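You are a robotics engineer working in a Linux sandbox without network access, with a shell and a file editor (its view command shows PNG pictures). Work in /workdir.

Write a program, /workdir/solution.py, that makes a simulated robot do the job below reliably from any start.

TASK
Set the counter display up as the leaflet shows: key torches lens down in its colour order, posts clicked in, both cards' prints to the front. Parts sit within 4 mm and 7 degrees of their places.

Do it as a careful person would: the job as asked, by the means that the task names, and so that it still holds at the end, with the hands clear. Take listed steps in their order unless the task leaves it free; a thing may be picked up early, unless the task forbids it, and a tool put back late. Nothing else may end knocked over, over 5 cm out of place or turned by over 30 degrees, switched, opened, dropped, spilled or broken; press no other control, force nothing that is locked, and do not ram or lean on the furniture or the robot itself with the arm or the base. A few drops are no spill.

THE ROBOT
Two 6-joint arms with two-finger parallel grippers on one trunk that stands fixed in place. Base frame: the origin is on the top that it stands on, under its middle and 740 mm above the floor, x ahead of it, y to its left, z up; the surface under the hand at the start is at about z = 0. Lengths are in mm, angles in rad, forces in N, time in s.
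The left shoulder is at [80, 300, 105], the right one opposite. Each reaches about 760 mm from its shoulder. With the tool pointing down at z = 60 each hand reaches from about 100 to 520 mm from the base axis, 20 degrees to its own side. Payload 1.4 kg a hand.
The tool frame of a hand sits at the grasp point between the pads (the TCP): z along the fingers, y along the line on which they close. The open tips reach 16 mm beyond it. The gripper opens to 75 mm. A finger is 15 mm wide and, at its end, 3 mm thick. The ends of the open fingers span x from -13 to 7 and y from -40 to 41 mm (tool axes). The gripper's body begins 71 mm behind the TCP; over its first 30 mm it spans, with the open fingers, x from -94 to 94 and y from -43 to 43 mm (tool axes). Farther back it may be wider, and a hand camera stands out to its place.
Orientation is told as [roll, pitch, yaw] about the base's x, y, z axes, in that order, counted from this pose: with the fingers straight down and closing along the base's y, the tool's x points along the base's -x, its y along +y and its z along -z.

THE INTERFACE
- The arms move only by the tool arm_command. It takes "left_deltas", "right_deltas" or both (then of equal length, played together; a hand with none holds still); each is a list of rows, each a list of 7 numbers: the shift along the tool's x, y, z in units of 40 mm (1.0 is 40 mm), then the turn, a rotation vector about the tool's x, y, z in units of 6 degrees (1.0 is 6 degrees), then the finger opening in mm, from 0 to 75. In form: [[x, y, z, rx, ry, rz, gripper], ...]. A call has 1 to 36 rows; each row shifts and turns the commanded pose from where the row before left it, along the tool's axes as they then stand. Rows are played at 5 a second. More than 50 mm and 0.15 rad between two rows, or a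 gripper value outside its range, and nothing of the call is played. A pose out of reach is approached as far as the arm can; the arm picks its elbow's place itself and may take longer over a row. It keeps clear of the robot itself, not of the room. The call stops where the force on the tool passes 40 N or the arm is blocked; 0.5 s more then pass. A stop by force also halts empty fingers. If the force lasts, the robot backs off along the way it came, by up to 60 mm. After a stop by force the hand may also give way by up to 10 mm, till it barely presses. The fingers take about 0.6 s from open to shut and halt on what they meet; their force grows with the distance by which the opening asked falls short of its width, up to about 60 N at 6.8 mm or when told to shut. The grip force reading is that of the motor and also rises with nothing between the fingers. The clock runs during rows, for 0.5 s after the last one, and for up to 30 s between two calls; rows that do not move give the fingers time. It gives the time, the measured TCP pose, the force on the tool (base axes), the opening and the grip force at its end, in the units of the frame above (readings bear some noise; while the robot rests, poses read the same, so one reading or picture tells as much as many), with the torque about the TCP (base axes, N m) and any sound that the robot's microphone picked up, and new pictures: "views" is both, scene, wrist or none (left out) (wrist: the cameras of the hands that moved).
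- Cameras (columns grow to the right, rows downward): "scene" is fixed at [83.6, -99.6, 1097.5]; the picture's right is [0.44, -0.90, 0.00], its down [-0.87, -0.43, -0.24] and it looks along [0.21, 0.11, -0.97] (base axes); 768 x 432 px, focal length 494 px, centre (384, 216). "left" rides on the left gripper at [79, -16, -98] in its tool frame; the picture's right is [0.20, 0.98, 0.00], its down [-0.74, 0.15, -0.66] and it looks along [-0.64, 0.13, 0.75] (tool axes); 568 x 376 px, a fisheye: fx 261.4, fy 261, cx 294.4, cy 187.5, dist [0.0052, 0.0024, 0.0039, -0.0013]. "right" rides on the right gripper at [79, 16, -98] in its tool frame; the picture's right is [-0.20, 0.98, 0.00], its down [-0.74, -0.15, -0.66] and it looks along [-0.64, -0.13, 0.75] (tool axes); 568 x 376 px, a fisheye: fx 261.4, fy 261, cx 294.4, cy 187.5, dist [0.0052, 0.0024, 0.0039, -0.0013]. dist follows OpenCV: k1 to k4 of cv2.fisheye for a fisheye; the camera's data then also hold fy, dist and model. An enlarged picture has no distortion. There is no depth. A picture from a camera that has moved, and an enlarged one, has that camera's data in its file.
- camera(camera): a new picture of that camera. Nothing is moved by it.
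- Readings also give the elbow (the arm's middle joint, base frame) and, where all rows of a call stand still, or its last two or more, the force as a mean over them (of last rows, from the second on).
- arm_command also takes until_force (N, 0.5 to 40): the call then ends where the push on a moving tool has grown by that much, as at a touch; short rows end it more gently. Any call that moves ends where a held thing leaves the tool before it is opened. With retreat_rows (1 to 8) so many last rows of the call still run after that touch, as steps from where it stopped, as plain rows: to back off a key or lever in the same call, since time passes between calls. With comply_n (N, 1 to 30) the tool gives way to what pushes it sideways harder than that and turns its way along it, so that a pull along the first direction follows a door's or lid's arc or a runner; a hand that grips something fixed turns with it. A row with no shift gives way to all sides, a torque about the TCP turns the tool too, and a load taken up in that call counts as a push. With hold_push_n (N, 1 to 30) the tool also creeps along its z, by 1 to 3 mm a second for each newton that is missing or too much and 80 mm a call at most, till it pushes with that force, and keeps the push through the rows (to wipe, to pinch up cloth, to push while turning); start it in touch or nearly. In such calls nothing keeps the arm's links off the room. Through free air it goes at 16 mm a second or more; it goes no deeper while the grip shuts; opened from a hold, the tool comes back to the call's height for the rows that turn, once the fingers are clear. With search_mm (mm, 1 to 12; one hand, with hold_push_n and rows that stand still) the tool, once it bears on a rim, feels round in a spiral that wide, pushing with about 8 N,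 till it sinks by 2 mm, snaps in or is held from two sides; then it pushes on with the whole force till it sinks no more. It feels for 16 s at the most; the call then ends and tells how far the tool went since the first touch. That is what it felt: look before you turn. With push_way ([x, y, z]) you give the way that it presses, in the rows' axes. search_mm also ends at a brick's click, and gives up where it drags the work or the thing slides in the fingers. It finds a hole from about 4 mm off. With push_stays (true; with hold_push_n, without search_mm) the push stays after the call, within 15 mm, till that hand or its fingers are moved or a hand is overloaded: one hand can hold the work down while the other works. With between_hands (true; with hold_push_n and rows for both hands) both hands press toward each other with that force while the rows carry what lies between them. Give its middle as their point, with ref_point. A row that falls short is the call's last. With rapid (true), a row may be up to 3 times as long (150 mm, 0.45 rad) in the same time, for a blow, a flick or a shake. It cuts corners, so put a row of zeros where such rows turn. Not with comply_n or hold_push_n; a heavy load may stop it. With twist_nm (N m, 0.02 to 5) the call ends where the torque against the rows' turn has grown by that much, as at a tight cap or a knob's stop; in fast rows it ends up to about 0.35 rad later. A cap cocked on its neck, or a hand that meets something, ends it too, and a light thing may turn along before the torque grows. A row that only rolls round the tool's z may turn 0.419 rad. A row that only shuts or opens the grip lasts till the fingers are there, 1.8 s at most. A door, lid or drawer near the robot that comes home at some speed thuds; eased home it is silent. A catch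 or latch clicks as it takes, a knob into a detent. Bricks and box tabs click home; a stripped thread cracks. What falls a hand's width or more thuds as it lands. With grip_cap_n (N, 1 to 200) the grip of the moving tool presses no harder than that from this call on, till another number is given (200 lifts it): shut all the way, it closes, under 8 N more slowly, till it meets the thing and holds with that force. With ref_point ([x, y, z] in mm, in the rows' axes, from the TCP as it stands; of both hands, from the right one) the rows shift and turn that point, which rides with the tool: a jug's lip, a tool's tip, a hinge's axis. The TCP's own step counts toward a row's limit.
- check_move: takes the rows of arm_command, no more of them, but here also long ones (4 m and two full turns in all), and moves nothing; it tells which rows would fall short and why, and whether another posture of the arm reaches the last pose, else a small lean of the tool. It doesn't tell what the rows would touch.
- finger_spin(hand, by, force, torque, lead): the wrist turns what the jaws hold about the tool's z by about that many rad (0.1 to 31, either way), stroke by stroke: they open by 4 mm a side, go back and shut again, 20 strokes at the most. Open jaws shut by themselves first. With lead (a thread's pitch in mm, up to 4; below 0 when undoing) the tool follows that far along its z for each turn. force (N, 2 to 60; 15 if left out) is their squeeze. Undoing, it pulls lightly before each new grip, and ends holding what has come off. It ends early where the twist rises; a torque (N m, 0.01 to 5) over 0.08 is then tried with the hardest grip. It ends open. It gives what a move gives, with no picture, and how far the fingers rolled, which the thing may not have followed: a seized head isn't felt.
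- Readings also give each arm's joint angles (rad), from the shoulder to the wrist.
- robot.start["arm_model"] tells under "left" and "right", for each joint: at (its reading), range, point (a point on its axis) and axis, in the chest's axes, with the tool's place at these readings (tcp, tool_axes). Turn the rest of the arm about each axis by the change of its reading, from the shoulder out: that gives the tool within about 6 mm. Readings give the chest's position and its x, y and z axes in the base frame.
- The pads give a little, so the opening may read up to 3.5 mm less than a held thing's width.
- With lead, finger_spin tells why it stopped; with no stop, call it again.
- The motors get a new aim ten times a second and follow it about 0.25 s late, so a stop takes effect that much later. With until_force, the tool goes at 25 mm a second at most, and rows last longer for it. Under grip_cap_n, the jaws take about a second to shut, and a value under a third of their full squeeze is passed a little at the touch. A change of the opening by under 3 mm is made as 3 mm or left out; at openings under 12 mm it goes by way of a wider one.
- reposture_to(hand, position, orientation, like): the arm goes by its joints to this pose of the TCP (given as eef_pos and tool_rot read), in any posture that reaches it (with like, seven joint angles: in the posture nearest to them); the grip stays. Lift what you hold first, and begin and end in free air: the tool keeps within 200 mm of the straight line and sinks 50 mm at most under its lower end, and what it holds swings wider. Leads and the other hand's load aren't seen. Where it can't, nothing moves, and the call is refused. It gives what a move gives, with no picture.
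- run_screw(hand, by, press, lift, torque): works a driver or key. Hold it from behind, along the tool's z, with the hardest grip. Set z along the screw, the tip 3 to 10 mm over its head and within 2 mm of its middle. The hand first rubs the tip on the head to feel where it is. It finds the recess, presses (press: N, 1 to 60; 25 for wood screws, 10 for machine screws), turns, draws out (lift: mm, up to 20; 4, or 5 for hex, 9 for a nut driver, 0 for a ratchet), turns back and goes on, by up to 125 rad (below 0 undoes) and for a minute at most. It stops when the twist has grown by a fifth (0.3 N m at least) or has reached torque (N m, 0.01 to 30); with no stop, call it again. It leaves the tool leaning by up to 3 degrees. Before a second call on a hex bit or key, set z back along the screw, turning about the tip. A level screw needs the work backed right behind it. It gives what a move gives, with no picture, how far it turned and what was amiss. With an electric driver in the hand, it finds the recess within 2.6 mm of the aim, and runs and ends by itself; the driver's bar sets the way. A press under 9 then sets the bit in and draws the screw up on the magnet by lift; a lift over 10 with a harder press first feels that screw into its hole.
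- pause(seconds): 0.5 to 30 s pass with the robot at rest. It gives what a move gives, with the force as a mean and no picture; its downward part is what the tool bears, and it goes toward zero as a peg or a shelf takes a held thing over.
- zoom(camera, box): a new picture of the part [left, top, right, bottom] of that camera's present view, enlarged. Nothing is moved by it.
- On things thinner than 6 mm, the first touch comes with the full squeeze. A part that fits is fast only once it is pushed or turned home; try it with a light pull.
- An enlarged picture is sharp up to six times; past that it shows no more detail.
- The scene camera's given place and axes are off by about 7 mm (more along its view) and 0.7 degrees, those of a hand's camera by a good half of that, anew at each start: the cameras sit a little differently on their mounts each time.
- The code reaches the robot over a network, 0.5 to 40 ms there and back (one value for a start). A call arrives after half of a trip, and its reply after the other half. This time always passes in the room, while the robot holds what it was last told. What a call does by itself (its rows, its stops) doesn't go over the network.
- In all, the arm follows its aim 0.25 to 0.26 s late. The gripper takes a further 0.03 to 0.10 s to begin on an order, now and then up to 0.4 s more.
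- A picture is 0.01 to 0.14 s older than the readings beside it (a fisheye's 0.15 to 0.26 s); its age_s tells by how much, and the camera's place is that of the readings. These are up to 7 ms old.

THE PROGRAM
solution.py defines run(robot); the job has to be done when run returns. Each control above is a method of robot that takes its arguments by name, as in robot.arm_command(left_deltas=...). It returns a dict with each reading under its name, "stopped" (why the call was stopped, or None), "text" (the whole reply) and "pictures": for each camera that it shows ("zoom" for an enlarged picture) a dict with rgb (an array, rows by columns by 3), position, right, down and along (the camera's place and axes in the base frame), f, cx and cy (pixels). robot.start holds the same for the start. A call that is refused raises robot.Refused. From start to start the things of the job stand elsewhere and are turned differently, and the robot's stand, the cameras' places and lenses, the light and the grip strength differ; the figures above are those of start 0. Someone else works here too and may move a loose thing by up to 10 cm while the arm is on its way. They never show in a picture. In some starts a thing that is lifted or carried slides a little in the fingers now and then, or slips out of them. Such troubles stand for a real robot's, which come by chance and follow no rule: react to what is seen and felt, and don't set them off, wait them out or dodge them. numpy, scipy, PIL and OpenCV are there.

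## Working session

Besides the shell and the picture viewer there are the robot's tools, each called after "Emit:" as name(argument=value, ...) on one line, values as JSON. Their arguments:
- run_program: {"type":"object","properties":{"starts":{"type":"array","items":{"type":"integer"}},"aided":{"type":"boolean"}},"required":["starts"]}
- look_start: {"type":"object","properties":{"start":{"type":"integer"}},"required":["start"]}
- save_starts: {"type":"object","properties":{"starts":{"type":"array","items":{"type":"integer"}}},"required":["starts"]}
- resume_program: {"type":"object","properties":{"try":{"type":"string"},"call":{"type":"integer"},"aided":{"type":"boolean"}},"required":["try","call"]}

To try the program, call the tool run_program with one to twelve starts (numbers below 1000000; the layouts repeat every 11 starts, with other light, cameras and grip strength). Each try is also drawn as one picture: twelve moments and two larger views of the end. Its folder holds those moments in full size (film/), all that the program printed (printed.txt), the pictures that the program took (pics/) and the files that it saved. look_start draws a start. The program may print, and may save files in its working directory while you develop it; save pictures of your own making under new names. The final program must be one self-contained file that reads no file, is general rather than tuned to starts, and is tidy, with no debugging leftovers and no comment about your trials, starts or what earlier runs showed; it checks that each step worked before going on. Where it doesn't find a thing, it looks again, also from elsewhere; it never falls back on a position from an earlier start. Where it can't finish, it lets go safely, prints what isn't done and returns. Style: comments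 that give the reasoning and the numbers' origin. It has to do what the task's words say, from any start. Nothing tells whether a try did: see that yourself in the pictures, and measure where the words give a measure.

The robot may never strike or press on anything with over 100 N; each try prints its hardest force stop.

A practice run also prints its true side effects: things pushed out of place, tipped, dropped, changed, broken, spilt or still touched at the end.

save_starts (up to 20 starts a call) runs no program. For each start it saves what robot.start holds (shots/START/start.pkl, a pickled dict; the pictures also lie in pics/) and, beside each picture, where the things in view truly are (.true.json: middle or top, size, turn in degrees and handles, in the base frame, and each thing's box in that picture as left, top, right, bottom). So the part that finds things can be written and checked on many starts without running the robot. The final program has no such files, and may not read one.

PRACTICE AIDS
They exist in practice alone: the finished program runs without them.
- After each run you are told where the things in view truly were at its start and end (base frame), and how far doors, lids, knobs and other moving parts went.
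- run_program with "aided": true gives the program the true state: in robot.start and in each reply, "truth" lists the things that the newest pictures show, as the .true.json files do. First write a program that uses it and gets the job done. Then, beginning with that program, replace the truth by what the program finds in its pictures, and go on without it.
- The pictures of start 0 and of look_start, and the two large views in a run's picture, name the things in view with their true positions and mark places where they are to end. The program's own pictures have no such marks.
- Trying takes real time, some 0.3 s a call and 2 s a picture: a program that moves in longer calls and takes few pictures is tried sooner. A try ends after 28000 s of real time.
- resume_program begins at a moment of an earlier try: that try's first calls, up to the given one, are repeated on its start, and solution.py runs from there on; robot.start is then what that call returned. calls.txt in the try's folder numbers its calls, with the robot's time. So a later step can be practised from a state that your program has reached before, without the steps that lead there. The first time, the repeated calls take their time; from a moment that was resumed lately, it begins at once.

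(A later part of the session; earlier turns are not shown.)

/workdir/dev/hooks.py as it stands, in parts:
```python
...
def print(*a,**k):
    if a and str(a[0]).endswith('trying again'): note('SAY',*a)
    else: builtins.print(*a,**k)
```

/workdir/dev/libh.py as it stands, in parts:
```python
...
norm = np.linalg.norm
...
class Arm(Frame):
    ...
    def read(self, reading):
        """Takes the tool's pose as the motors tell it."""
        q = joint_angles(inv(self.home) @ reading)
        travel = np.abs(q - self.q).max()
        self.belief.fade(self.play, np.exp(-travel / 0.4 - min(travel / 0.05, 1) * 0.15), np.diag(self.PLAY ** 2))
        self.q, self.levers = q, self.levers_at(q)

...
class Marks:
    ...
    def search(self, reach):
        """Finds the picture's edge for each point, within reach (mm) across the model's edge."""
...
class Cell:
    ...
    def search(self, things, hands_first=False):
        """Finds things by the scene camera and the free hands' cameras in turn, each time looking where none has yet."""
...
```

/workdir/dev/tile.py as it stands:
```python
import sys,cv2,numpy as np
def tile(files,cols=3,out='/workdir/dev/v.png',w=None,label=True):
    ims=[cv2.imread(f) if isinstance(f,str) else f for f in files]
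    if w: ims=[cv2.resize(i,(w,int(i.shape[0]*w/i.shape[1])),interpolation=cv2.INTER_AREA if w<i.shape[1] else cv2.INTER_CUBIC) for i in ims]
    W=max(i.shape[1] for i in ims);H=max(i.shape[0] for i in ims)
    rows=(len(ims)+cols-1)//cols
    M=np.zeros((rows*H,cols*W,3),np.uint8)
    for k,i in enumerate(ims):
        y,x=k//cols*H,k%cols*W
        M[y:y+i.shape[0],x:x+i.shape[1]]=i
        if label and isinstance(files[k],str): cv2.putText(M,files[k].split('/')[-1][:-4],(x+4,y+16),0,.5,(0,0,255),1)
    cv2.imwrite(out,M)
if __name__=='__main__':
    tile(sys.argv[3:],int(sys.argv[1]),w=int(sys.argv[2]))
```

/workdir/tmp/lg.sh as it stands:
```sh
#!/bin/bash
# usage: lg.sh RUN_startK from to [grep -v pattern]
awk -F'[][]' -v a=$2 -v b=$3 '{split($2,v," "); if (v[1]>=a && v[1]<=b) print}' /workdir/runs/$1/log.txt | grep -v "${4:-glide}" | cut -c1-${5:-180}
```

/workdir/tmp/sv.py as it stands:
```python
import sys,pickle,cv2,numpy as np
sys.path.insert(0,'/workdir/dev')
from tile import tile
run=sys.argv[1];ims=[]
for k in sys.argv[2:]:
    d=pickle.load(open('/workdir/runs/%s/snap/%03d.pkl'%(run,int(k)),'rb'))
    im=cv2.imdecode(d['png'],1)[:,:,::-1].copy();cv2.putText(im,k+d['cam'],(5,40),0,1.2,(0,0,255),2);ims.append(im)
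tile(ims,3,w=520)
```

```bash
cd /workdir; tmp/lg.sh 038_start148 229 262 "stops so far\|fit right rack\|fit left rack" 170 | head -70; python3 dev/tile.py 3 1500 runs/038_start148/look/{097,103,104,112,169,221}.jpg; cat src/f_find.py
```

```text
[229 c368 1117s]   fit right base match 0.86 surprise 3 n 361 moved 1.5/0.3
[229 c368 1117s]   fit right base match 0.92 surprise 0 n 351 moved 1.6/0.3
[229 c368 1118s]   fit right tall step match 0.66 surprise 1 n 329 moved 0.4/0.1
[229 c368 1118s]   fit right tall step match 0.87 surprise 1 n 329 moved 2.1/0.2
[229 c369 1119s]     glide right (285 -283 69 | 180 9 -69) miss [-0.3  0.6 -0.2] 0.2 F [0.2, 0.1, 0.1] open 33.3
[229 c370 1120s]     glide right (285 -283 69 | 180 9 -69) miss [-0.5  0.1 -0.7] 0.2 F [0.9, 0.1, -0.8] open 33.3
[230 c371 1122s]   fit left base match 0.80 surprise 0 n 202 moved 0.2/0.1
[230 c371 1124s]   fit left base match 0.84 surprise 0 n 200 moved 1.0/0.3
[230 c371 1125s]   fit left tall step match 0.45 surprise 5 n 265 moved 1.5/0.2
[230 c371 1127s]   fit left tall step match 0.87 surprise 1 n 285 moved 2.2/1.0
[231 c372 1130s]   fit right base match 0.90 surprise 2 n 365 moved 1.9/0.3
[231 c372 1130s]   fit right tall step match 0.62 surprise 6 n 327 moved 1.1/0.7
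[231 c372 1131s]   fit right tall step match 0.90 surprise 1 n 332 moved 2.1/0.9
[231 c373 1132s]     glide right (285 -284 69 | 180 9 -69) miss [0.1 0.2 0.2] 0.4 F [2.3, -0.9, 0.0] open 33.3
[231 c374 1132s]     glide right (285 -284 69 | 180 9 -69) miss [-0.1 -1.2 -0.4] 0.4 F [3.2, 0.4, -0.4] open 33.3
[231 c375 1133s]     glide right (285 -284 69 | 180 9 -69) miss [-0.1  0.3 -0.2] 0.3 F [-1.5, -0.1, -1.0] open 33.3
[231 c376 1134s]     glide right (285 -284 60 | 180 9 -69) miss [ 0.5 -0.3  2.3] 0.4 F [1.9, -0.1, 1.8] open 33.3
[231 c376 1134s] < lower True
[231 c376 1134s] > let_go right
[231 c377 1135s]     glide right (285 -284 62 | -180 9 -69) miss [-0.2  0.4  0.7] 0.1 F [0.3, -0.3, -1.1] open 33.3
[231 c379 1136s]     glide right (282 -275 111 | -180 9 -69) miss [0.2 0.8 0.8] 0.3 F [-1.2, -0.2, -1.9] open 42.2
[232 c380 1138s]   fit left base match 0.79 surprise 0 n 229 moved 0.4/0.1
[232 c380 1139s]   fit left base match 0.80 surprise 0 n 227 moved 1.4/0.4
[232 c380 1140s]   fit left tall step match 0.90 surprise 4 n 279 moved 1.1/0.4
[233 c381 1141s]   fit right base match 0.90 surprise 1 n 438 moved 1.1/0.1
[233 c381 1141s]   fit right tall step match 0.91 surprise 1 n 369 moved 0.4/0.1
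[233 c381 1141s] STATE 381
[233 c381 1141s] DONE tall step miss 0.7 0.4 vs truth [-1.7  2.5 -0.7] yaw -179.4 tilt 0
[233 c381 1144s] PLAN green torch left take cost 5.6 at (257 -18 13 | 101 -75 69) (8 2 5 | 0 78 -165)
[233 c381 1144s] > take left green torch
[233 c381 1144s] > grip left green torch
[234 c383 1149s]   fit left green torch match 0.98 surprise 1 n 351 moved 0.9/0.6
[234 c384 1149s]     glide left (267 -20 45 | -180 9 170) miss [ 0.9 -1.2  1.2] 0.1 F [0.0, 0.1, 0.4] open 41.0
[234 c385 1150s]     glide left (267 -20 45 | -180 9 170) miss [ 1.   0.6 -0.5] 0.2 F [-0.3, -1.4, -0.9] open 41.0
[235 c386 1151s]   fit left green torch match 0.98 surprise 0 n 288 moved 0.4/0.0
[235 c387 1152s]     glide left (263 -19 21 | -180 9 170) miss [ 3.  -0.7 15.4] 1.0 F [3.1, -2.6, 12.1] open 40.8
[235 c388 1152s]     glide left (263 -19 21 | -180 9 170) miss [ 2.6 -0.4 14.7] 1.4 F [2.8, -0.3, 13.7] open 40.8
[235 c389 1153s]     glide left (263 -19 21 | -180 9 170) miss [ 2.7 -1.1 14.2] 1.5 F [1.3, 2.8, 16.4] open 40.6
[235 c390 1153s]     glide left (263 -19 21 | -180 9 170) miss [ 2.4 -0.9 13.7] 1.8 F [0.0, 2.2, 19.7] open 40.6
[235 c393 1155s]     glide left (271 -21 67 | 180 8 169) miss [ -7.8   0.3 -35.4] 2.7 F [-2.4, 4.8, -1.8] open 41.8
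[235 c393 1155s] > look_over
[236 c395 1158s]   fit left green torch match 0.97 surprise 2 n 270 moved 0.4/0.7
[236 c395 1158s] < grip TROUBLE the left arm stopped short: stopped in row 1 (left hand): the force on the tool passed its limit at 40 N (the readings are from after the 
[236 c395 1158s] < take TROUBLE the left arm stopped short: stopped in row 1 (left hand): the force on the tool passed its limit at 40 N (the readings are from after the 
[236 c395 1158s] SAY the left arm stopped short: stopped in row 1 (left hand): the force on the tool passed its limit at 40 N (the readings are from after the stop); the 
[236 c395 1163s] PLAN green torch left take cost 6.9 at (258 -18 13 | 101 -75 69) (8 2 5 | 0 78 -165)
[236 c395 1163s] > take left green torch
[236 c395 1163s] > grip left green torch
[237 c397 1167s]   fit left green torch match 0.97 surprise 2 n 354 moved 0.9/0.5
[237 c398 1167s]     glide left (267 -20 45 | -180 9 170) miss [ 0.2 -0.1  0.4] 0.3 F [1.7, 0.6, 0.7] open 41.8
[238 c399 1169s]   fit left green torch match 0.97 surprise 2 n 293 moved 1.5/0.3
[238 c400 1169s]     glide left (263 -19 21 | -180 9 170) miss [ 0.  -0.6 -0.2] 0.5 F [1.7, -2.6, 1.1] open 41.8
[238 c402 1171s]     glide left (263 -18 48 | -180 9 170) miss [-1.1  0.9 -3.9] 0.7 F [0.0, 0.6, -1.2] open 25.1
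[239 c403 1173s]   fit left green torch match 0.97 surprise 4 n 374 moved 2.4/0.3
[239 c403 1173s] STATE 403
[239 c403 1173s] PLAN green torch left hand over cost 6.3 at (257 -17 38 | 104 -75 68) 
[239 c403 1173s] > hand_over left
[240 c405 1179s]   fit left green torch match 0.98 surprise 2 n 396 moved 1.4/0.1
[240 c406 1180s]     glide left (296 -29 168 | 107 29 -0) miss [-1.6  0.5 -2.6] 0.5 F [-3.4, 0.5, -1.4] open 25.1
[240 c406 1180s] > grip right green torch
[241 c408 1184s]   fit right green torch match 0.94 surprise 1 n 237 moved 1.5/0.5
[241 c409 1185s]     glide right (246 -56 204 | -141 -28 -27) miss [-0.2  0.2  0.2] 0.3 F [-0.9, -0.2, 1.4] open 39.2
[242 c410 1186s]   fit right green torch match 0.92 surprise 3 n 279 moved 1.8/0.2
[242 c411 1187s]     glide right (260 -46 187 | -141 -28 -27) miss [ 0.9 -0.6 -1.2] 0.5 F [0.2, -0.3, 1.9] open 39.2
[242 c412 1188s]     glide right (260 -46 187 | -141 -28 -27) miss [-0.5 -0.3 -1.6] 0.2 F [0.9, -0.1, -1.0] open 39.2
[242 c413 1189s] > let_go left
[242 c414 1190s]     glide left (296 -29 168 | 108 29 -0) miss [0.3 0.2 0.1] 0.1 F [-0.7, 0.2, -0.1] open 25.1
[242 c416 1192s]     glide left (288 16 189 | 107 29 -1) miss [-1.1 -1.   1. ] 0.2 F [2.5, -0.1, 0.8] open 34.1
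[243 c417 1194s]   fit right green torch match 0.96 surprise 5 n 312 moved 1.9/1.0
[243 c417 1194s] STATE 417
# ----------------------------------------------------------------------------
# Finding things by their colours
# ----------------------------------------------------------------------------
def likeness():
    """How well a colour that is seen (column) bears out the one expected (row); the last is "hidden"."""
    table = np.pad(2 * np.eye(len(NAMES), dtype=np.float32) - 1, (0, 1))
    for a, b, worth in (("white", "grey", 0.9), ("navy", "black", 0.5), ("navy", "blue", 0.3), ("grey", "black", -0.3)):
        table[NAMES.index(a), NAMES.index(b)] = table[NAMES.index(b), NAMES.index(a)] = worth
    # Purple in the shade reads as navy, and a gloss on any colour as white or as the table's.
    table[NAMES.index("purple"), NAMES.index("navy")] = 0.3
    table[[NAMES.index(name) for name in TORCH_COLOURS], NAMES.index("white")] = 0
    # "print" stands for a busy drawing, which may show any colour but the table's.
    table[NAMES.index("print"), 1:-1] = 0.6
    table[NAMES.index("print"), [NAMES.index("navy"), NAMES.index("black")]] = 0
    return table


LIKENESS, HIDDEN = likeness(), len(NAMES)
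# Where the job's things may lie: between the table's edge and the back wall, and within the arms' reach.
TABLE_TOP = np.array([(-50, -750), (670, 800)])
STEPS = (LOW_STEP, TALL_STEP)
PLAIN = (RACK, BASE, *STEPS)
# The leaflet's drawing is not known exactly enough to calibrate a camera by it; so it counts as good to 2 or 3 mm.
LEAFLET_TRUST = 0.002
# Among the many poses of a fallen thing, one may by chance get up to 1.05 for its edges and half its colours.
BEYOND_CHANCE = 1.15


def on_table_top(points):
    return ((points[..., :2] > TABLE_TOP[0]) & (points[..., :2] < TABLE_TOP[1])).all(-1)


def pixel_grid(low, high, step):
    return np.stack(np.meshgrid(*[np.arange(a, b + 0.01, step) for a, b in zip(low, high)]), -1)


def tint_of(view):
    """The camera's colour cast, from the bare table: the bluer half of what is not dark where it should lie."""
    pixels = pixel_grid((2, 2), view.size - 3, 6).reshape(-1, 2)
    x, y, _ = view.on_level(pixels, 0).T
    bare = (view.cast(pixels, view.scene)[1] < 0) & (x > 0) & (x < 520) & (y > -450) & (y < 800)
    if bare.sum() < 400:
        return None
    seen = view.sample(pixels[None, bare])[0]
    seen = seen[seen.mean(1) > np.percentile(seen.mean(1), 85) - 0.6]
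    seen = seen[np.argsort(seen @ (-2, 1, 1))][len(seen) // 2:]
    return np.median(seen, 0) - LOG_COLOURS[0]


def colours_at(view, pixels):
    """The nearest of the known colours; light and shade change the brightness, so that counts little."""
    off = (view.sample(pixels) - view.tint)[..., None, :] - LOG_COLOURS[:NAMES.index("print")]
    brightness = off.mean(-1, keepdims=True)
    return (((off - brightness) ** 2).sum(-1) + 0.1 * brightness[..., 0] ** 2).argmin(-1)


def new_colours(view, pixels, without, fallen):
    """The colours on a grid of pixels, but for those that show the robot or other known things. If a fallen thing
    is sought, a colour that does not belong on one of the plain low parts is kept too."""
    others = [body for body in view.scene if body not in without]
    _, owner, _, shown = view.cast(pixels.reshape(-1, 2), others)
    owner, shown, seen = owner.reshape(pixels.shape[:2]), shown.reshape(pixels.shape[:2]), colours_at(view, pixels)
    plain = np.isin(owner, [k for k, body in enumerate(others) if fallen and isinstance(body, Thing) and body.kind in PLAIN])
    hidden = plain & (LIKENESS[shown, seen] > -0.5) | ndimage.binary_dilation(~plain & (owner >= 0)) | ~view.holds(pixels)
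    return np.where(hidden, HIDDEN, seen)


def blobs(view, thing, colours, pixels):
    """Spots on the table where a patch of the thing's colours has about its size; of a fallen one less may show."""
    kind = thing.kind
    sizes = np.sort(np.ptp(kind.sketch.box, axis=0))
    height = apply(kind.rests[0], kind.sketch.centre)[2]
    spots = []
    # White may run into the wall or the leaflet, so a print is also sought by itself.
    for signs in {tuple(kind.signs), tuple(name for name in kind.signs if name not in ("white", "grey"))} - {()}:
        mask = np.isin(colours, [NAMES.index(name) for name in signs])
        labels, count = ndimage.label(ndimage.binary_closing(ndimage.uniform_filter(mask * 1.0, 3) > 0.4, iterations=2))
        for k in range(1, count + 1):
            members = pixels[labels == k]
            spot = view.on_level(members.mean(0), height)
            depth = apply(inv(view.camera.pose), spot)[2]
            area = len(members) * ((pixels[0, 1, 0] - pixels[0, 0, 0]) * depth / view.f) ** 2
            if 0.12 - 0.06 * thing.fell < area / (sizes[1] * sizes[2]) < 3.5 and on_table_top(spot):
                spots.append((area, spot))
    return [spot for _, spot in sorted(spots, key=lambda s: -s[0])]


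def resting_poses(view, group, spot):
    """Lays the group's rough shape over the colours round a spot, in every rest and turn.
    Returns (score, pose, oddness, whether it is a slant), the best first."""
    kind, to_first = group[0].kind, inv(group[0].pose)
    rests, oddness = kind.rests, kind.oddness
    if group[0].fell:
        rests, oddness = rests + kind.slants, [0.0] * len(rests) + [0.05] * len(kind.slants)
    parts = [(thing.kind.sketch, to_first @ thing.pose) for thing in group]
    radius = norm(np.vstack([apply(T, shape.box) for shape, T in parts]) - kind.sketch.centre, axis=1).max()
    middle, signs = view.pixels(spot), [NAMES.index(name) for name in kind.signs]
    step = radius * view.f / apply(inv(view.camera.pose), spot)[2] / 18
    seen = new_colours(view, pixel_grid(middle - 31 * step, middle + 31 * step, step), group, group[0].fell)
    window = pixel_grid(middle - 21 * step, middle + 21 * step, step)
    found = {}

    def lay(k, yaw):
        centre = apply(rests[k], kind.sketch.centre)
        at = view.on_level(middle, centre[2])
        pose = on_table(*at[:2], yaw * DEG) @ shift(*-centre[:2]) @ rests[k]
        shown = view.cast(window.reshape(-1, 2), [Fixture(shape, pose @ T) for shape, T in parts])[3].reshape(window.shape[:2])
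        if np.isin(shown, signs).sum() >= 10:
            # The thing's colours earn where they show, and its own colour costs just outside its outline.
            layers = [(LIKENESS[c][seen], shown == c) for c in np.unique(shown) if c]
            layers.append((-0.7 * np.isin(seen, signs), ndimage.binary_dilation(shown > 0, iterations=2) & (shown == 0)))
            score = sum(cv2.matchTemplate(np.float32(worth), np.float32(where), cv2.TM_CCORR) for worth, where in layers)
            places = view.on_level(pixel_grid(middle - 10 * step, middle + 10 * step, step).reshape(-1, 2), centre[2])
            score = np.where(on_table_top(places), score.ravel() / ((shown > 0).sum() + 5), -1)
            found[k, yaw] = (score.max() - oddness[k], moved(pose, places[score.argmax()] - at), oddness[k], k >= len(kind.rests))

    for k in range(len(rests)):
        for yaw in np.arange(*(kind.yaws if k or len(kind.twins) == 1 else (0, 180)), 20):
            lay(k, yaw)
    # A long shape fits badly a few degrees off, so the best turns are tried more finely.
    for finer, count in ((10, 4), (5, 3)):
        for (k, yaw), by in itertools.product(sorted(found, key=lambda key: -found[key][0])[:count], (finer, -finer)):
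            if (k, yaw + by) not in found:
                lay(k, yaw + by)
    return sorted([*found.values(), (-1.0, shift(*spot), 0.0, False)], key=lambda f: -f[0])


def colour_match(fit):
    """How well the colours agree where a fit has its things, from -1 to 1; less if most of them is hidden."""
    view, group = fit.view, fit.things
    fit.belief.x = fit.x.copy()
    sketches = [Fixture(thing.kind.sketch, thing.pose) for thing in group]
    uv = view.pixels(np.vstack([apply(sketch.pose, sketch.shape.box) for sketch in sketches]))
    step = np.ptp(uv, axis=0).max() / 50
    pixels = pixel_grid(uv.min(0) - 4 * step, uv.max(0) + 4 * step, step)
    shown = view.cast(pixels.reshape(-1, 2), sketches)[3].reshape(pixels.shape[:2])
    others = [body for body in view.scene if body not in group]
    foremost = view.cast(pixels.reshape(-1, 2), sketches + others)[1].reshape(shown.shape)
    seen = np.where(ndimage.binary_dilation(foremost >= len(group)) | ~view.holds(pixels), HIDDEN, colours_at(view, pixels))
    fit.belief.x = fit.start.copy()
    spilt = np.isin(seen, [NAMES.index(name) for name in group[0].kind.signs]) & ndimage.binary_dilation(shown > 0, iterations=3)
    spilt &= ~ndimage.binary_dilation(shown > 0)
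    inside = (shown > 0) & (seen != HIDDEN)
    return (LIKENESS[shown, seen][inside].sum() - 0.7 * spilt.sum()) / max(inside.sum(), 0.7 * (shown > 0).sum(), 1)


def propped(view, kind, pose, slope):
    """Where a thing that seems to lie on the table in this pose would lie on the known things there: as low as it
    can get by tipping up to that slope."""
    centre, rise, (low, high) = apply(pose, kind.shape.centre), 0.0, kind.shape.box[[0, -1]]
    arms = apply(pose, box(*[np.linspace(a, b, 2 + int((b - a) / 7)) for a, b in zip(low, high)])) - centre
    above = Eye(Fixture(None, shift(*centre[:2], 5000) @ turn(x=np.pi)), 5000, 0)
    for _ in range(2):
        at = view.on_level(view.pixels(centre), centre[2] + rise)
        tops = 5000 - above.cast(above.pixels(at + 0.9 * arms), [body for body in view.scene if isinstance(body, Thing)])[0]
        # Nothing stays on top of a post.
        needed = np.where(tops < 110, np.maximum(tops, 0), 0) - np.maximum(centre[2] + arms[:, 2], 0)
        rise, along_x, along_y = linprog((1, 0, 0), -np.c_[np.ones(len(arms)), arms[:, :2]], -needed, bounds=[(0, None)] + 2 * [(-slope, slope)]).x
    return shift(*view.on_level(view.pixels(centre), centre[2] + rise)) @ turn(np.arctan(along_y), -np.arctan(along_x)) @ shift(*-centre) @ pose


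def suppose(thing, pose, askew):
    """Lets the belief hold that a thing lies somewhere about this pose."""
    slack = ASKEW if askew else spread(8, 6, 1, 3) if thing.kind is LEAFLET else NUDGED
    thing.put(pose, spread(100, 10, 15, 30) if askew else spread(100, 0.02, 0.02, 30), slack)


def trials_at(view, group, spot):
    """Fits a group in its likeliest few poses round a spot: (rank, edges met, colours met, errors, pose, askew, group)."""
    thing, belief, trials, tried = group[0], group[0].belief, [], []
    poses = resting_poses(view, group, spot)
    for score, flat, oddness, slant in poses:
        alike = [apart(flat @ twin, other)[1] < 28 * DEG for other in tried for twin in thing.kind.twins]
        if score < max(0.1 - 0.07 * thing.fell, poses[0][0] - 0.2) or any(alike) or len(tried) == 4 + 2 * thing.fell:
            continue
        tried.append(flat)
        raised = propped(view, thing.kind, flat, 0 if slant else 0.4) if thing.fell else flat
        for askew, pose in [(slant, flat), (True, raised)][:1 + (apart(flat, raised)[0] > 1)]:
            # The edges are sought close to where the colours are, but that tells nothing yet of the camera's place.
            suppose(thing, pose, askew)
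            near, across = np.zeros_like(belief.P), 2.5 + np.ptp(thing.kind.sketch.box) / 70
            ray = unit(thing.centre - view.camera.pose[:3, 3])
            about = from_axes(unit(np.cross(ray, view.camera.pose[:3, 0])), ray, thing.centre) if askew else None
            near[thing.part, thing.part] = thing.covariance(spread(across, 10, 7, 5) if askew else spread(across, 5, 1.5, 5), about)
            fit = Fit(view, group, belief.P.copy())
            worth = fit.refine(Fit(view, group, near).seek(3).x, (2.5, 1.5, 0.8)) - oddness / 2 - 0.05 * askew
            colours = colour_match(fit)
            trials.append((worth + 0.3 * colours + 0.5 * score, worth, colours, fit.x, pose, askew, group))
    thing.found = False
    return trials


def recognise(view, groups, spot, least):
    """Settles in a close view whether one of the groups lies near the spot. The belief takes it if the share of its
    edges met and half that of its colours come to the least. Tells whether the spot is still in doubt."""
    trials = [trial for group in groups for trial in trials_at(view, group, spot)]
    _, edges, colours, *best = max(trials, key=lambda trial: trial[0], default=(0, 0, 0))
    # In a clear view the right thing meets 0.65 of its edges or more, a drawing up to 0.55. A gloss may take its colours.
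    if edges > 0.62 and colours > (0.1 if edges > 0.8 else 0.3) and edges + colours / 2 > least:
        x, pose, askew, group = best
        suppose(group[0], pose, askew)
        fit = Fit(view, group, group[0].belief.P)
        fit.refine(x, (0.8,))
        fit.accept(LEAFLET_TRUST if group[0].kind is LEAFLET else 1)
        return False
    return edges > 0.55 and colours > 0.15


def colour_order(view, leaflet):
    """The torches' colours in the leaflet's panel, back row first and from the left; None if it can't be read."""
    belief, P = leaflet.belief, leaflet.belief.P.copy()
    leaflet.doubt(P, 1)
    fit = Fit(view, [leaflet], P).seek()
    if fit.match < 0.5:
        return None
    ring = np.array([level(a) for a in range(0, 360, 20)])[:, (0, 2, 1)] @ LEAFLET_LEAN[:3, :3].T
    points = LEAFLET_DISCS[:, None] + np.vstack([2.5 * ring, 4.5 * ring])
    belief.x = fit.x
    seen = colours_at(view, view.pixels(apply(leaflet.pose, points)))
    fit.accept(LEAFLET_TRUST)
    shares = np.array([(seen == NAMES.index(name)).mean(1) for name in TORCH_COLOURS])
    order = [TORCH_COLOURS[k] for k in shares.argmax(0)]
    return order if shares.max(0).min() > 0.25 and sorted(order) == sorted(2 * TORCH_COLOURS) else None
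```

View /workdir/dev/v.png

```text
read_image /workdir/dev/v.png failed: ret.returncode=1, ret.stderr=b'convert: the picture is 4500x3000 pixels; each side may be at most 4096\n'
```

```bash
cd /workdir; python3 dev/tile.py 3 480 runs/038_start148/look/{097,103,104,112,169,221}.jpg; cat src/g_hand.py
```

```text
# ----------------------------------------------------------------------------
# Moving a hand
# ----------------------------------------------------------------------------
def pose_in(reply, side):
    T = shift(*reply[side + "_eef_pos"])
    T[:3, :3] = Rotation.from_euler("xyz", reply[side + "_tool_rot"]).as_matrix()
    return T @ POINTING_DOWN


def camera_in(picture):
    T = shift(*picture["position"])
    T[:3, :3] = Rotation.from_matrix(np.array([picture["right"], picture["down"], picture["along"]]).T).as_matrix()
    return T


def straight(A, B, pace, swing=0.12):
    """Poses from A to B, at most pace mm and swing rad apart."""
    distance, angle = apart(A, B)
    n = int(np.ceil(max(distance / pace, angle / swing, 1)))
    return [between(A, B, (k + 1) / n) for k in range(n)]


def released(width):
    """The opening that lets go: 4 mm a side, less for a card, which has the torches close behind it."""
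    return np.minimum(width + np.minimum(width + 2, 8), 75)


class Hand(Arm):
    """An arm with its controls. It keeps the commanded pose, since rows count from there."""

    # A joint comes to rest this far behind its command (rad); measured on stairs of small steps.
    FRICTION = np.array([0.002, 0.0035, 0.002, 0.004, 0.0045, 0.0045])
    # The joints' springs (N m/rad), from the torques read while pressing.
    STIFFNESS = np.array([80, 80, 80, 10, 10, 10])
    # Points whose travel stands for that of the whole hand.
    OUTLIERS = np.array([(0, 0, 0), (90, 0, -100), (-90, 0, -100), (-44, 0, -200)], float)

    def __init__(self, cell, side, start):
        foot = np.add(start["chest position"], start["arm_model"][side]["point"][0])
        super().__init__(cell.belief, side, shift(*foot[:2].round()))
        self.cell, self.aim, self.ordered = cell, pose_in(start, side), 75.0
        self.droop, self.held_width, self.failures, self.refusals = np.zeros(6), 0.0, 0, []
        self.seats = set()  # those that the held thing came from or is bound for
        # Drawn back and raised, the left arm also turned away from the work.
        self.rest = np.array([0.5 if side == "left" else 0.0, -0.65, 1.8, 1.25, 0, 0])
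        self.take(start)

    def take(self, reply):
        self.read(pose_in(reply, self.side))
        self.opening = reply[self.side + "_gripper_width"]

    def bodies(self):
        """What the cameras see of the arm; the fingers come first."""
        fingers = [Fixture(shape, shift(y=side * self.opening / 2), self) for side, shape in zip((1, -1), FINGER_SHAPES)]
        return fingers + [Fixture(shape, np.eye(4), self) for shape in (WRIST_SHAPE, CAMERA_SHAPES[self.side])] + [
            Fixture(shape, self.frames()[k]) for k, shape in LINK_SHAPES.items()]

    def load(self):
        return () if self.held is None else apply(self.held.local, self.held.kind.points)

    def grasp(self):
        """The present hold, told like one of a kind's grasps."""
        return inv(self.held.local), self.held_width, released(self.held_width), 0.0

    def emptied(self):
        return self.opening < max(self.held_width - 8, 0.4 * self.held_width)

    def command(self, poses, opening=None, **options):
        """Plays poses, given as the motors read them. Returns the last reply."""
        self.ordered = self.ordered if opening is None else float(np.clip(opening, 0, 75))
        for first in range(0, len(poses), 36):
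            part = poses[first:first + 36]
            steps = [to_vector(inv(a) @ b) for a, b in zip([self.aim] + part, part)]
            rows = [[*map(float, d[:3] / 40), *map(float, d[3:] / (6 * DEG)), self.ordered] for d in steps]
            reply = self.cell.call("arm_command", **{self.side + "_deltas": rows}, **options)
            short = "out of reach" in reply["text"]
            if short:
                self.refusals.append(joint_angles(inv(self.home) @ part[-1]))
            # After a stop, a row that fell short or a call that feels its way, the command is where the tool is.
            gave = reply["stopped"] or short or "hold_push_n" in options
            self.aim = self.reading(self.q) if gave else part[-1]
            if self.held is not None and self.emptied():
                raise Trouble(f"the {self.held.name} has left the {self.side} hand")
            if short or (reply["stopped"] and "until_force" not in options):
                raise Trouble(f"the {self.side} arm stopped short: {reply['stopped'] or 'out of reach'}")
        return reply

    def jaws(self, opening, squeeze=200):
        """Opens to that width, or shuts with that force."""
        self.command([self.aim] * 2, opening, grip_cap_n=squeeze)

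    def aim_at(self, pose):
        """The command under which the tool comes to rest at this true pose, and the posture there."""
        q = self.posture(pose)
        if leeway(q) < -0.02:
            raise NoWay(f"the {self.side} arm cannot reach a pose")
        lead = self.droop + self.FRICTION * np.tanh((q - self.q) / 0.004)
        return self.reading(np.clip(q + lead, LOWEST, HIGHEST)), q

    def glide(self, pose, pace=20.0, free=True, **options):
        """Goes straight to a true pose. In free air, what it misses by goes into the next aim."""
        aim, q = self.aim_at(pose)
        reply = self.command(straight(self.aim, aim, pace), **options)
        if free:
            self.droop = np.clip(self.droop + 0.6 * (q - self.q), -0.06, 0.06)
        return reply

    def pressing(self, q, point, force):
        """The command under which the hand, in the postures q, presses straight down at a point: each joint is
        told just so far beyond. A command that merely lay lower would also push sideways, enough to tip the display."""
        levers = [np.cross(T[..., :3, joint[1]], point - T[..., :3, 3])[..., 2] for T, joint in zip(self.frames_at(q), JOINTS)]
        return q - force * np.stack(levers, -1) / 1000 / self.STIFFNESS

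    def strength(self, q, point):
        """The hardest such push (N). The robot takes an arm for blocked that is some 140 mm or 0.5 rad behind its command."""
        forces = np.arange(2, 47, 4)
        aims = np.array([self.pressing(q, point, force) for force in forces])
        lag = inv(self.reading(q)) @ self.reading(aims)
        able = (norm(lag[..., :3, 3], axis=-1) < 135) & (np.trace(lag, axis1=-2, axis2=-1) > 2 + 2 * np.cos(0.5)) & (leeway(aims) > -0.03)
        return forces[np.maximum(able.cumprod(0).sum(0) - 1, 0)]

    def press(self, q, point, force):
        aim = self.reading(np.clip(self.pressing(q, point, force) + self.droop, LOWEST, HIGHEST))
        self.command(straight(self.aim, aim, 8) + [aim] * 2)

    def trace(self, postures):
        """Goes slowly through postures that lie close together."""
        poses = [self.aim]
        for pose in self.reading(np.clip(postures + self.droop, LOWEST, HIGHEST)):
            poses += straight(poses[-1], pose, 15, 0.08)
        self.command(poses[1:])

    def settle(self, pose, near, point=(0, 0, 0), axis=Z, tries=5):
        """Goes to a pose till a point of the tool is that near to its place, and twice as near across an axis."""
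        for _ in range(tries):
            miss = apply(self.pose, point) - apply(pose, point)
            along = miss @ axis
            if norm(miss - along * axis) < near and abs(along) < 2 * near and apart(self.pose, pose)[1] < 0.015 * near:
                return
            self.glide(pose)

    def strides(self, a, b):
        """How far the hand goes (mm) between postures."""
        points = [apply(joint_frames(q)[6], self.OUTLIERS) for q in (a, b)]
        return norm(points[0] - points[1], axis=-1).max(-1)

    def route(self, goal, obstacles, opening, margin=18.0):
        """Postures from here to the goal that keep the margin: the shortest way over a net of trial postures."""
        ends, load = np.array([self.q, goal]), self.load()
        at_ends = self.clearance(ends, obstacles, opening, load=load)

        def spare(q):
            # Close to an end the way needs little more room than the end itself has.
            needed = np.min([0.8 * min(gap, 1.25 * gap) - 1 + 0.2 * self.strides(q, end) for gap, end in zip(at_ends, ends)], 0)
            return np.minimum(self.clearance(q, obstacles, opening, load=load) - np.minimum(needed, margin),
                              leeway(q) - min(leeway(ends).min() - 0.01, 0.03))

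        def leg(a, b):
            return np.linspace(a, b, 3 + int(np.abs(b - a) @ (500, 500, 400, 250, 200, 100) / 20))

        if spare(leg(*ends)).min() > 0:
            return ends
        random, tools = self.cell.random, self.frames_at(ends)[6]
        raised = [moved(T, way * d) for T in tools for way in (Z, -T[:3, 2]) for d in (15, 35, 60, 100, 150)]
        raised = self.posture(np.array(raised))
        for count in (40, 100, 250):
            along = np.clip(random.uniform(-0.3, 1.3, (6 * count, 1)), 0, 1)
            nodes = ends[0] + along * (goal - ends[0]) + random.normal(size=(6 * count, 6)) * random.uniform(0.05, 0.6, (6 * count, 1))
            nodes = np.vstack([raised, nodes])
            nodes = nodes[leeway(nodes) > 0.02]
            nodes = np.vstack([ends, nodes[spare(nodes) > 0][:count]])
            lengths = norm((nodes[:, None] - nodes) * (1, 1, 1, 0.7, 0.7, 0.4), axis=2) + 0.05
            clear = set()
            for _ in range(4 * count):
                total, before = dijkstra(lengths, indices=0, return_predecessors=True)
                if not np.isfinite(total[1]):
                    break
                way = [1]
                while way[0]:
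                    way.insert(0, before[way[0]])
                for a, b in zip(way, way[1:]):
                    if (a, b) not in clear and spare(leg(nodes[a], nodes[b])).min() <= 0:
                        lengths[a, b] = lengths[b, a] = np.inf
                        break
                    clear.add((a, b))
                else:
                    return nodes[way]
        raise NoWay(f"no free way for the {self.side} arm")

    def make_room(self, postures, opening):
        """Parks the other arm if it is idle and in the way of these postures, turned aside if need be."""
        other = self.cell.other(self)

        def gap(q):
            return min(self.clearance(postures, Obstacles(other.blocks(q), -np.inf), opening, load=self.load()).min(), 30)

        if other.held is None and gap(other.q) < 30:
            rests = other.rest + np.outer((0, -0.5, 0.5, -1, 1), np.eye(6)[0])
            free = other.clearance(rests, Obstacles(self.cell.fixed_blocks()), other.opening) > 20
            rest = max(rests[free], key=lambda rest: gap(rest) // 10, default=other.rest)
            if np.abs(other.q - rest).max() > 0.1:
                other.travel(rest, yielding=True)

    def travel(self, goal, opening=None, yielding=False):
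        """Goes to a posture round all that is known, more slowly where there is little room."""
        widest = max(opening or 0, self.opening)
        if not yielding:
            self.make_room(np.linspace(self.q, goal, 20), widest)
        obstacles = self.cell.obstacles(self, transit=True)
        way, poses = self.route(goal, obstacles, widest), []
        for a, b in zip(way, way[1:]):
            q = np.linspace(a, b, 60)
            tools = self.reading(q)
            pace = np.clip(self.clearance(q[1:], obstacles, widest, load=self.load()) + 10, 15, 45)
            swing = Rotation.from_matrix(np.swapaxes(tools[1:, :3, :3], 1, 2) @ tools[:-1, :3, :3]).magnitude()
            rows = np.maximum.reduce([self.strides(q[1:], q[:-1]) / pace, swing / 0.13, np.full(59, np.abs(b - a).max() / 59 / 0.16)])
            rows = np.r_[0, np.cumsum(rows)] + 1e-9 * np.arange(60)
            # Half a row at each end of a leg eases the start and keeps the late arm from cutting the corner.
            at = np.linspace(0, rows[-1], 2 * int(np.ceil(rows[-1])) + 1)
            t = np.interp(np.r_[at[1::2], rows[-1]], rows, np.linspace(0, 1, 60))
            poses += list(self.reading(a + t[:, None] * (b - a)))
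        self.command(straight(self.aim, poses[0], 20) + poses[1:], opening)
        self.droop = np.clip(goal - self.q - self.FRICTION * np.tanh((goal - way[-2]) / 0.004), -0.06, 0.06) * 0.7

    def park(self):
        self.travel(self.rest, yielding=True)

    def rise(self):
        """From the start straight up over the posts' height; the wrist gets that high only when it leans."""
        self.glide(shift(*self.pose[:2, 3], 210) @ turn(z=self.q[0]) @ turn(y=-20 * DEG) @ POINTING_DOWN)

    def way_out(self, tool, opening):
        """The freest straight way (a vector) on which the open fingers come to a grasp or leave it."""
        self.make_room(self.posture(tool[None]), opening)
        obstacles, back = self.cell.obstacles(self), tool[:3, :3] @ FINGER_BACK
        # Straight back or up is best; else any way will do that keeps the fingers in their planes.
        ways = [back, Z, -tool[:3, 2], unit(Z - tool[:3, 2])] + [(tool @ turn(y=a * DEG))[:3, 2] for a in range(0, 360, 30)]
        options = []
        for (k, way), length in itertools.product(enumerate(ways), (28, 50)):
            q = self.posture(moved(tool, np.outer(np.linspace(0.15, 1, 7), way * length)))
            spare = leeway(q).min()
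            if spare > min(0.01, leeway(self.posture(tool))):
                gaps = self.clearance(q, obstacles, opening, True)
                worth = min(gaps.min(), 3) * 2 + min(gaps[-1], 10) / 2 + min(gaps[-1], 25) / 8 + min(spare, 0.1) * 30 + length / 25
                options.append((worth - 1.5 * (k > 3), way * length))
        worth, way = max(options, key=lambda option: option[0], default=(-np.inf, None))
        if worth < -20:
            raise NoWay(f"the {self.side} arm has no way in or out")
        return way

    def back_out(self):
        """Draws the open fingers back, farther if they are still beside something."""
        for _ in range(3):
            self.glide(moved(self.pose, self.way_out(self.pose, self.opening)), pace=10)
            if self.clearance(self.q[None], self.cell.obstacles(self), self.opening, True)[0] > 6:
                return
```

View /workdir/dev/v.png

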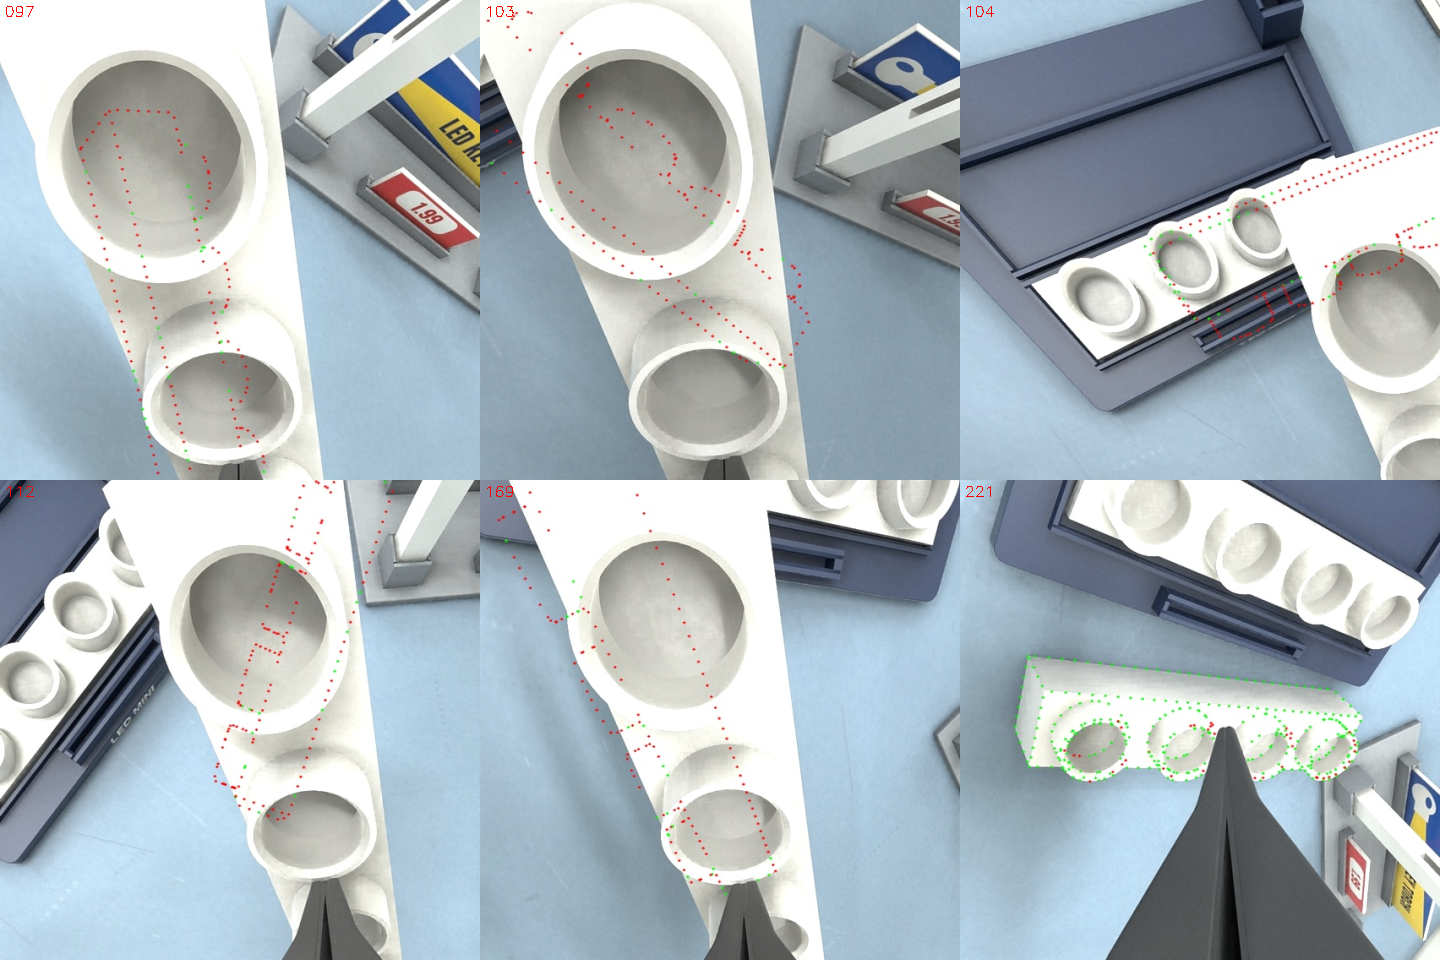

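```bash
cd /workdir; python3 tmp/sv.py 038_start148 234 235 236 237 238 239; grep -n "c39[1-3] " runs/038_start148/log.txt | cut -c1-420 | head -5; sed -n '387,394p' runs/038_start148/calls.txt | cut -c1-300
```

```text
368:[235 c391 1154s]   >> arm_command stopped in row 1 (left hand): the force on the tool passed its limit at 40 N (the readings are from after the stop); the commanded pose is now the measured one ['stops so far: 1, the hardest at 40 N', 'stopped in row 1 (left hand): the force on the tool passed its limit at 40 N (the readings are from after the stop); the commanded pose is now the measured one']
369:[235 c392 1155s]   >> arm_command None ['stops so far: 1, the hardest at 40 N']
370:[235 c393 1155s]   >> arm_command None ['stops so far: 1, the hardest at 40 N']
371:[235 c393 1155s]     glide left (271 -21 67 | 180 8 169) miss [ -7.8   0.3 -35.4] 2.7 F [-2.4, 4.8, -1.8] open 41.8
372:[235 c393 1155s] > look_over
387 607.6 s arm_command
388 608.4 s arm_command
389 609.1 s arm_command
390 609.9 s arm_command
391 611.2 s arm_command
392 612.4 s arm_command
393 613.2 s arm_command
394 614.9 s arm_command
```

View /workdir/dev/v.png

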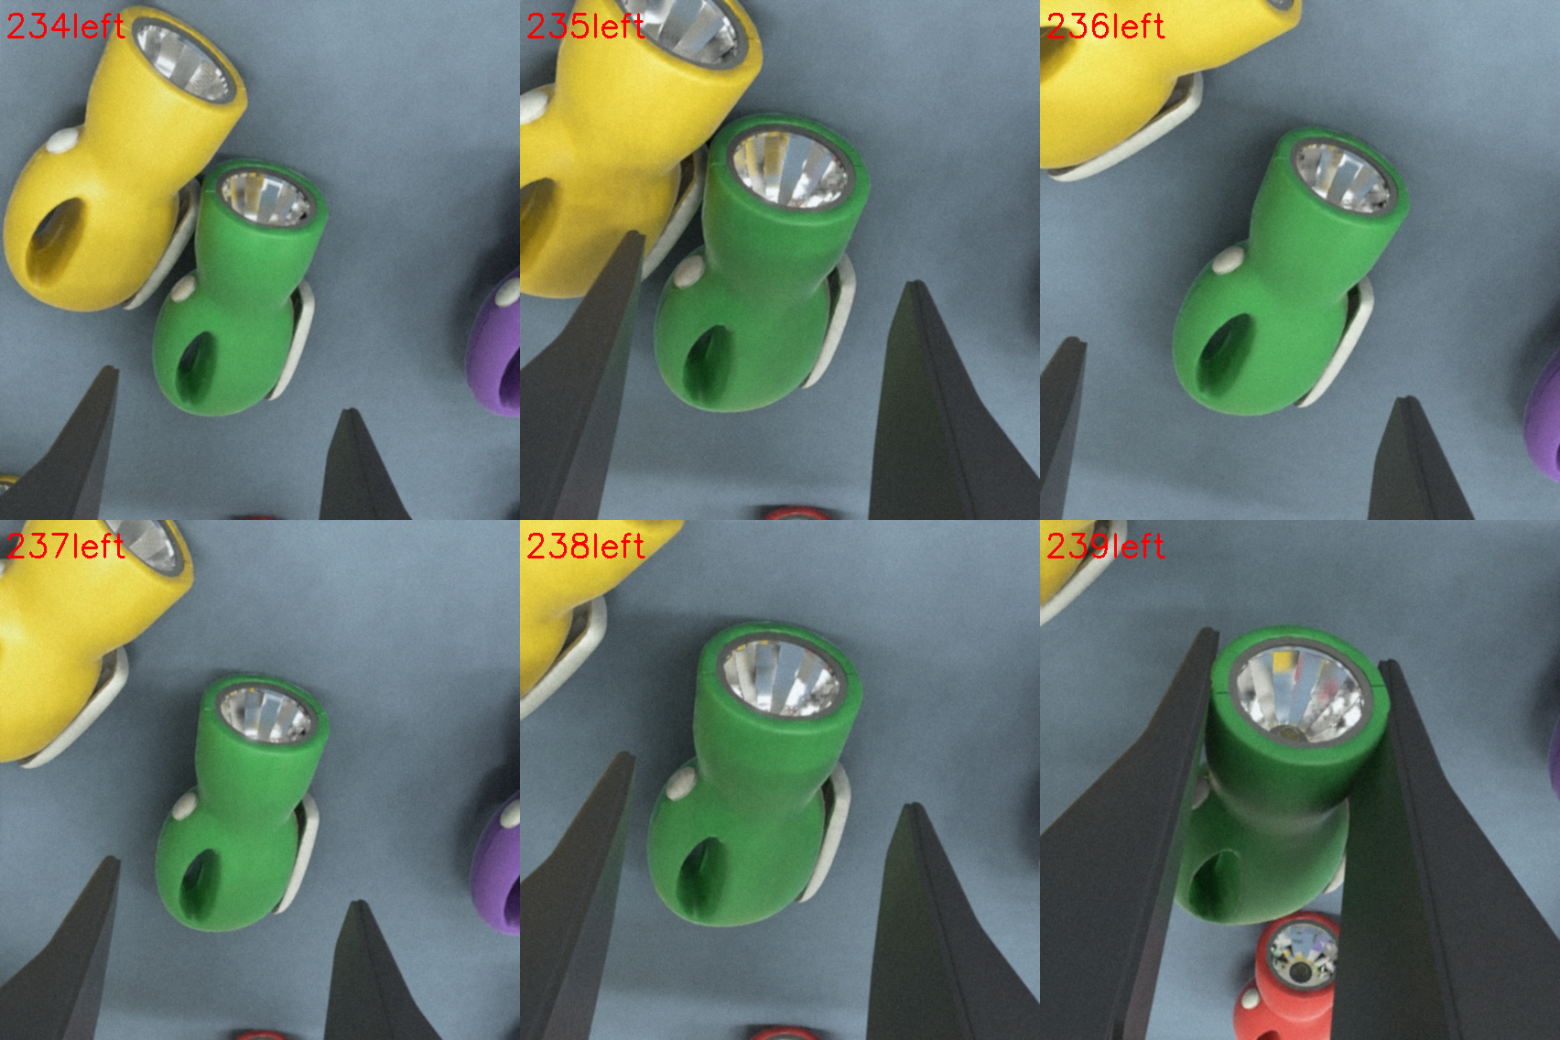

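```bash
cd /workdir; cat > tmp/desc.py <<'E'
import glob,re,numpy as np
rows=[]
for f in sorted(glob.glob('runs/03[5678]_start*/log.txt')):
    L=open(f).read().split('\n');i=0
    for i,l in enumerate(L):
        if '> grip ' in l:
            name=l.split('> grip ')[1];v0=int(l[1:].split()[0]);seq=[]
            for m in L[i+1:i+60]:
                if 'STATE' in m or '> let_go' in m or 'TROUBLE' in m or '> grip' in m: break
                g=re.search(r'^\[(\d+) .*glide \w+ \((.*?)\) miss \[(.*?)\] .* open ([\d.]+)',m)
                if g: seq.append((int(g[1]),g[2],np.array(g[3].split(),float),float(g[4])))
            if not seq: continue
            op=seq[0][3];seq=[s for s in seq if abs(s[3]-op)<1.5]
            last=seq[-1][0];d=[s for s in seq if s[0]==last]
            rows.append((np.linalg.norm(d[0][2]),np.linalg.norm(d[-1][2]),len(d),f.split('/')[1],v0,name,d[0][2]))
a=np.array([r[0] for r in rows]);print(len(a),np.percentile(a,[50,90,99,99.8]))
for r in sorted(rows,key=lambda r:-r[0])[:14]: print('%.1f %.1f'%r[:2],*r[2:])
E
python3 tmp/desc.py; cat src/b_belief.py | sed -n 40,105p; grep -n "STEP" src/d_parts.py
```

```text
958 [1.26885775 2.4110162  4.24720149 5.58564281]
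15.7 36.3 5 038_start148 233 left green torch [ 3.  -0.7 15.4]
6.1 0.9 2 036_start123 300 right header card [ 2.2 -0.1  5.7]
5.5 1.2 4 038_start146 230 right header card [-2.   0.8 -5.1]
5.1 0.8 2 036_start124 230 right header card [-1.3  0.5 -4.9]
4.7 0.5 2 038_start153 288 right header card [-1.4  0.1 -4.5]
4.5 0.5 3 037_start139 290 right rack [ 3.2 -3.   1. ]
4.5 1.0 2 038_start143 64 right low step [0.6 0.4 4.4]
4.4 1.1 2 038_start144 242 right rack [ 1.5 -0.1  4.1]
4.3 1.1 3 038_start153 320 right price card [ 1.9 -1.5  3.6]
4.3 1.3 2 037_start135 147 right red torch [ 0.4 -2.4 -3.5]
4.2 1.4 4 036_start131 248 right header card [-0.7  0.8 -4.1]
4.2 0.9 2 037_start138 234 right post [-2.5  0.8 -3.3]
4.2 0.7 2 037_start135 128 left yellow torch [ 0.7 -2.2  3.5]
4.2 0.8 2 037_start140 152 right red torch [-0.5 -1.  -4. ]


class Frame:
    """An uncertain pose that may ride on a parent's."""

    def __init__(self, belief, home, sigma, parent=None):
        self.belief, self.home, self.parent = belief, home, parent
        self.part, self.found = belief.add(sigma), True

    @property
    def local(self):
        return self.home @ from_vector(self.belief.x[self.part])

    @property
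    def pose(self):
        return self.local if self.parent is None else self.parent.pose @ self.local

    def twists(self):
        """How the pose moves with each of the belief's errors (6 x errors, in the room's axes)."""
        A = np.zeros((6, len(self.belief.x))) if self.parent is None else self.parent.twists()
        A[:, self.part] = twist_map(self.pose)
        return A

    def rides_on(self, other):
        return self is other or (self.parent is not None and self.parent.rides_on(other))

    @property
    def known(self):
        return self.found and (self.parent is None or self.parent.known)


class Thing(Frame):
    """A loose part of some kind. Its slack is how far it may have gone unseen from where it is believed."""

    def __init__(self, belief, kind):
        super().__init__(belief, np.eye(4), np.ones(6))
        self.kind, self.shape, self.name = kind, kind.shape, kind.name
        self.found, self.slack, self.seat, self.fell = False, np.eye(6), None, False

    @property
    def centre(self):
        return apply(self.pose, self.shape.centre)

    def covariance(self, sigma, about=None):
        """Deviations along and about a frame (else the room's axes at the thing's middle), as a covariance."""
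        B = twist_map(inv(self.pose) @ (shift(*self.centre) if about is None else about)) * sigma
        return B @ B.T

    def put(self, pose, sigma, slack, parent=None, about=None):
        """Forgets where the thing was; from now on it is at this pose, on the table or on a parent."""
        self.parent, self.home = parent, pose if parent is None else inv(parent.pose) @ pose
        self.found, self.seat = True, None
        self.belief.fade(self.part, 0.0, np.zeros((6, 6)))
        self.belief.P[self.part, self.part] = self.covariance(sigma, about)
        self.slack = self.covariance(slack, about)

    def doubt(self, P, times):
        P[self.part, self.part] += times ** 2 * self.slack

    @property
    def stack(self):
        """The thing and all that it stands on, the lowest first."""
        return (self.parent.stack if isinstance(self.parent, Thing) else []) + [self]

    def blocks(self):
        return placed(self.pose, self.kind.blocks)
258:LOW_STEP, TALL_STEP = step_kind("low step", 23), step_kind("tall step", 47)
```

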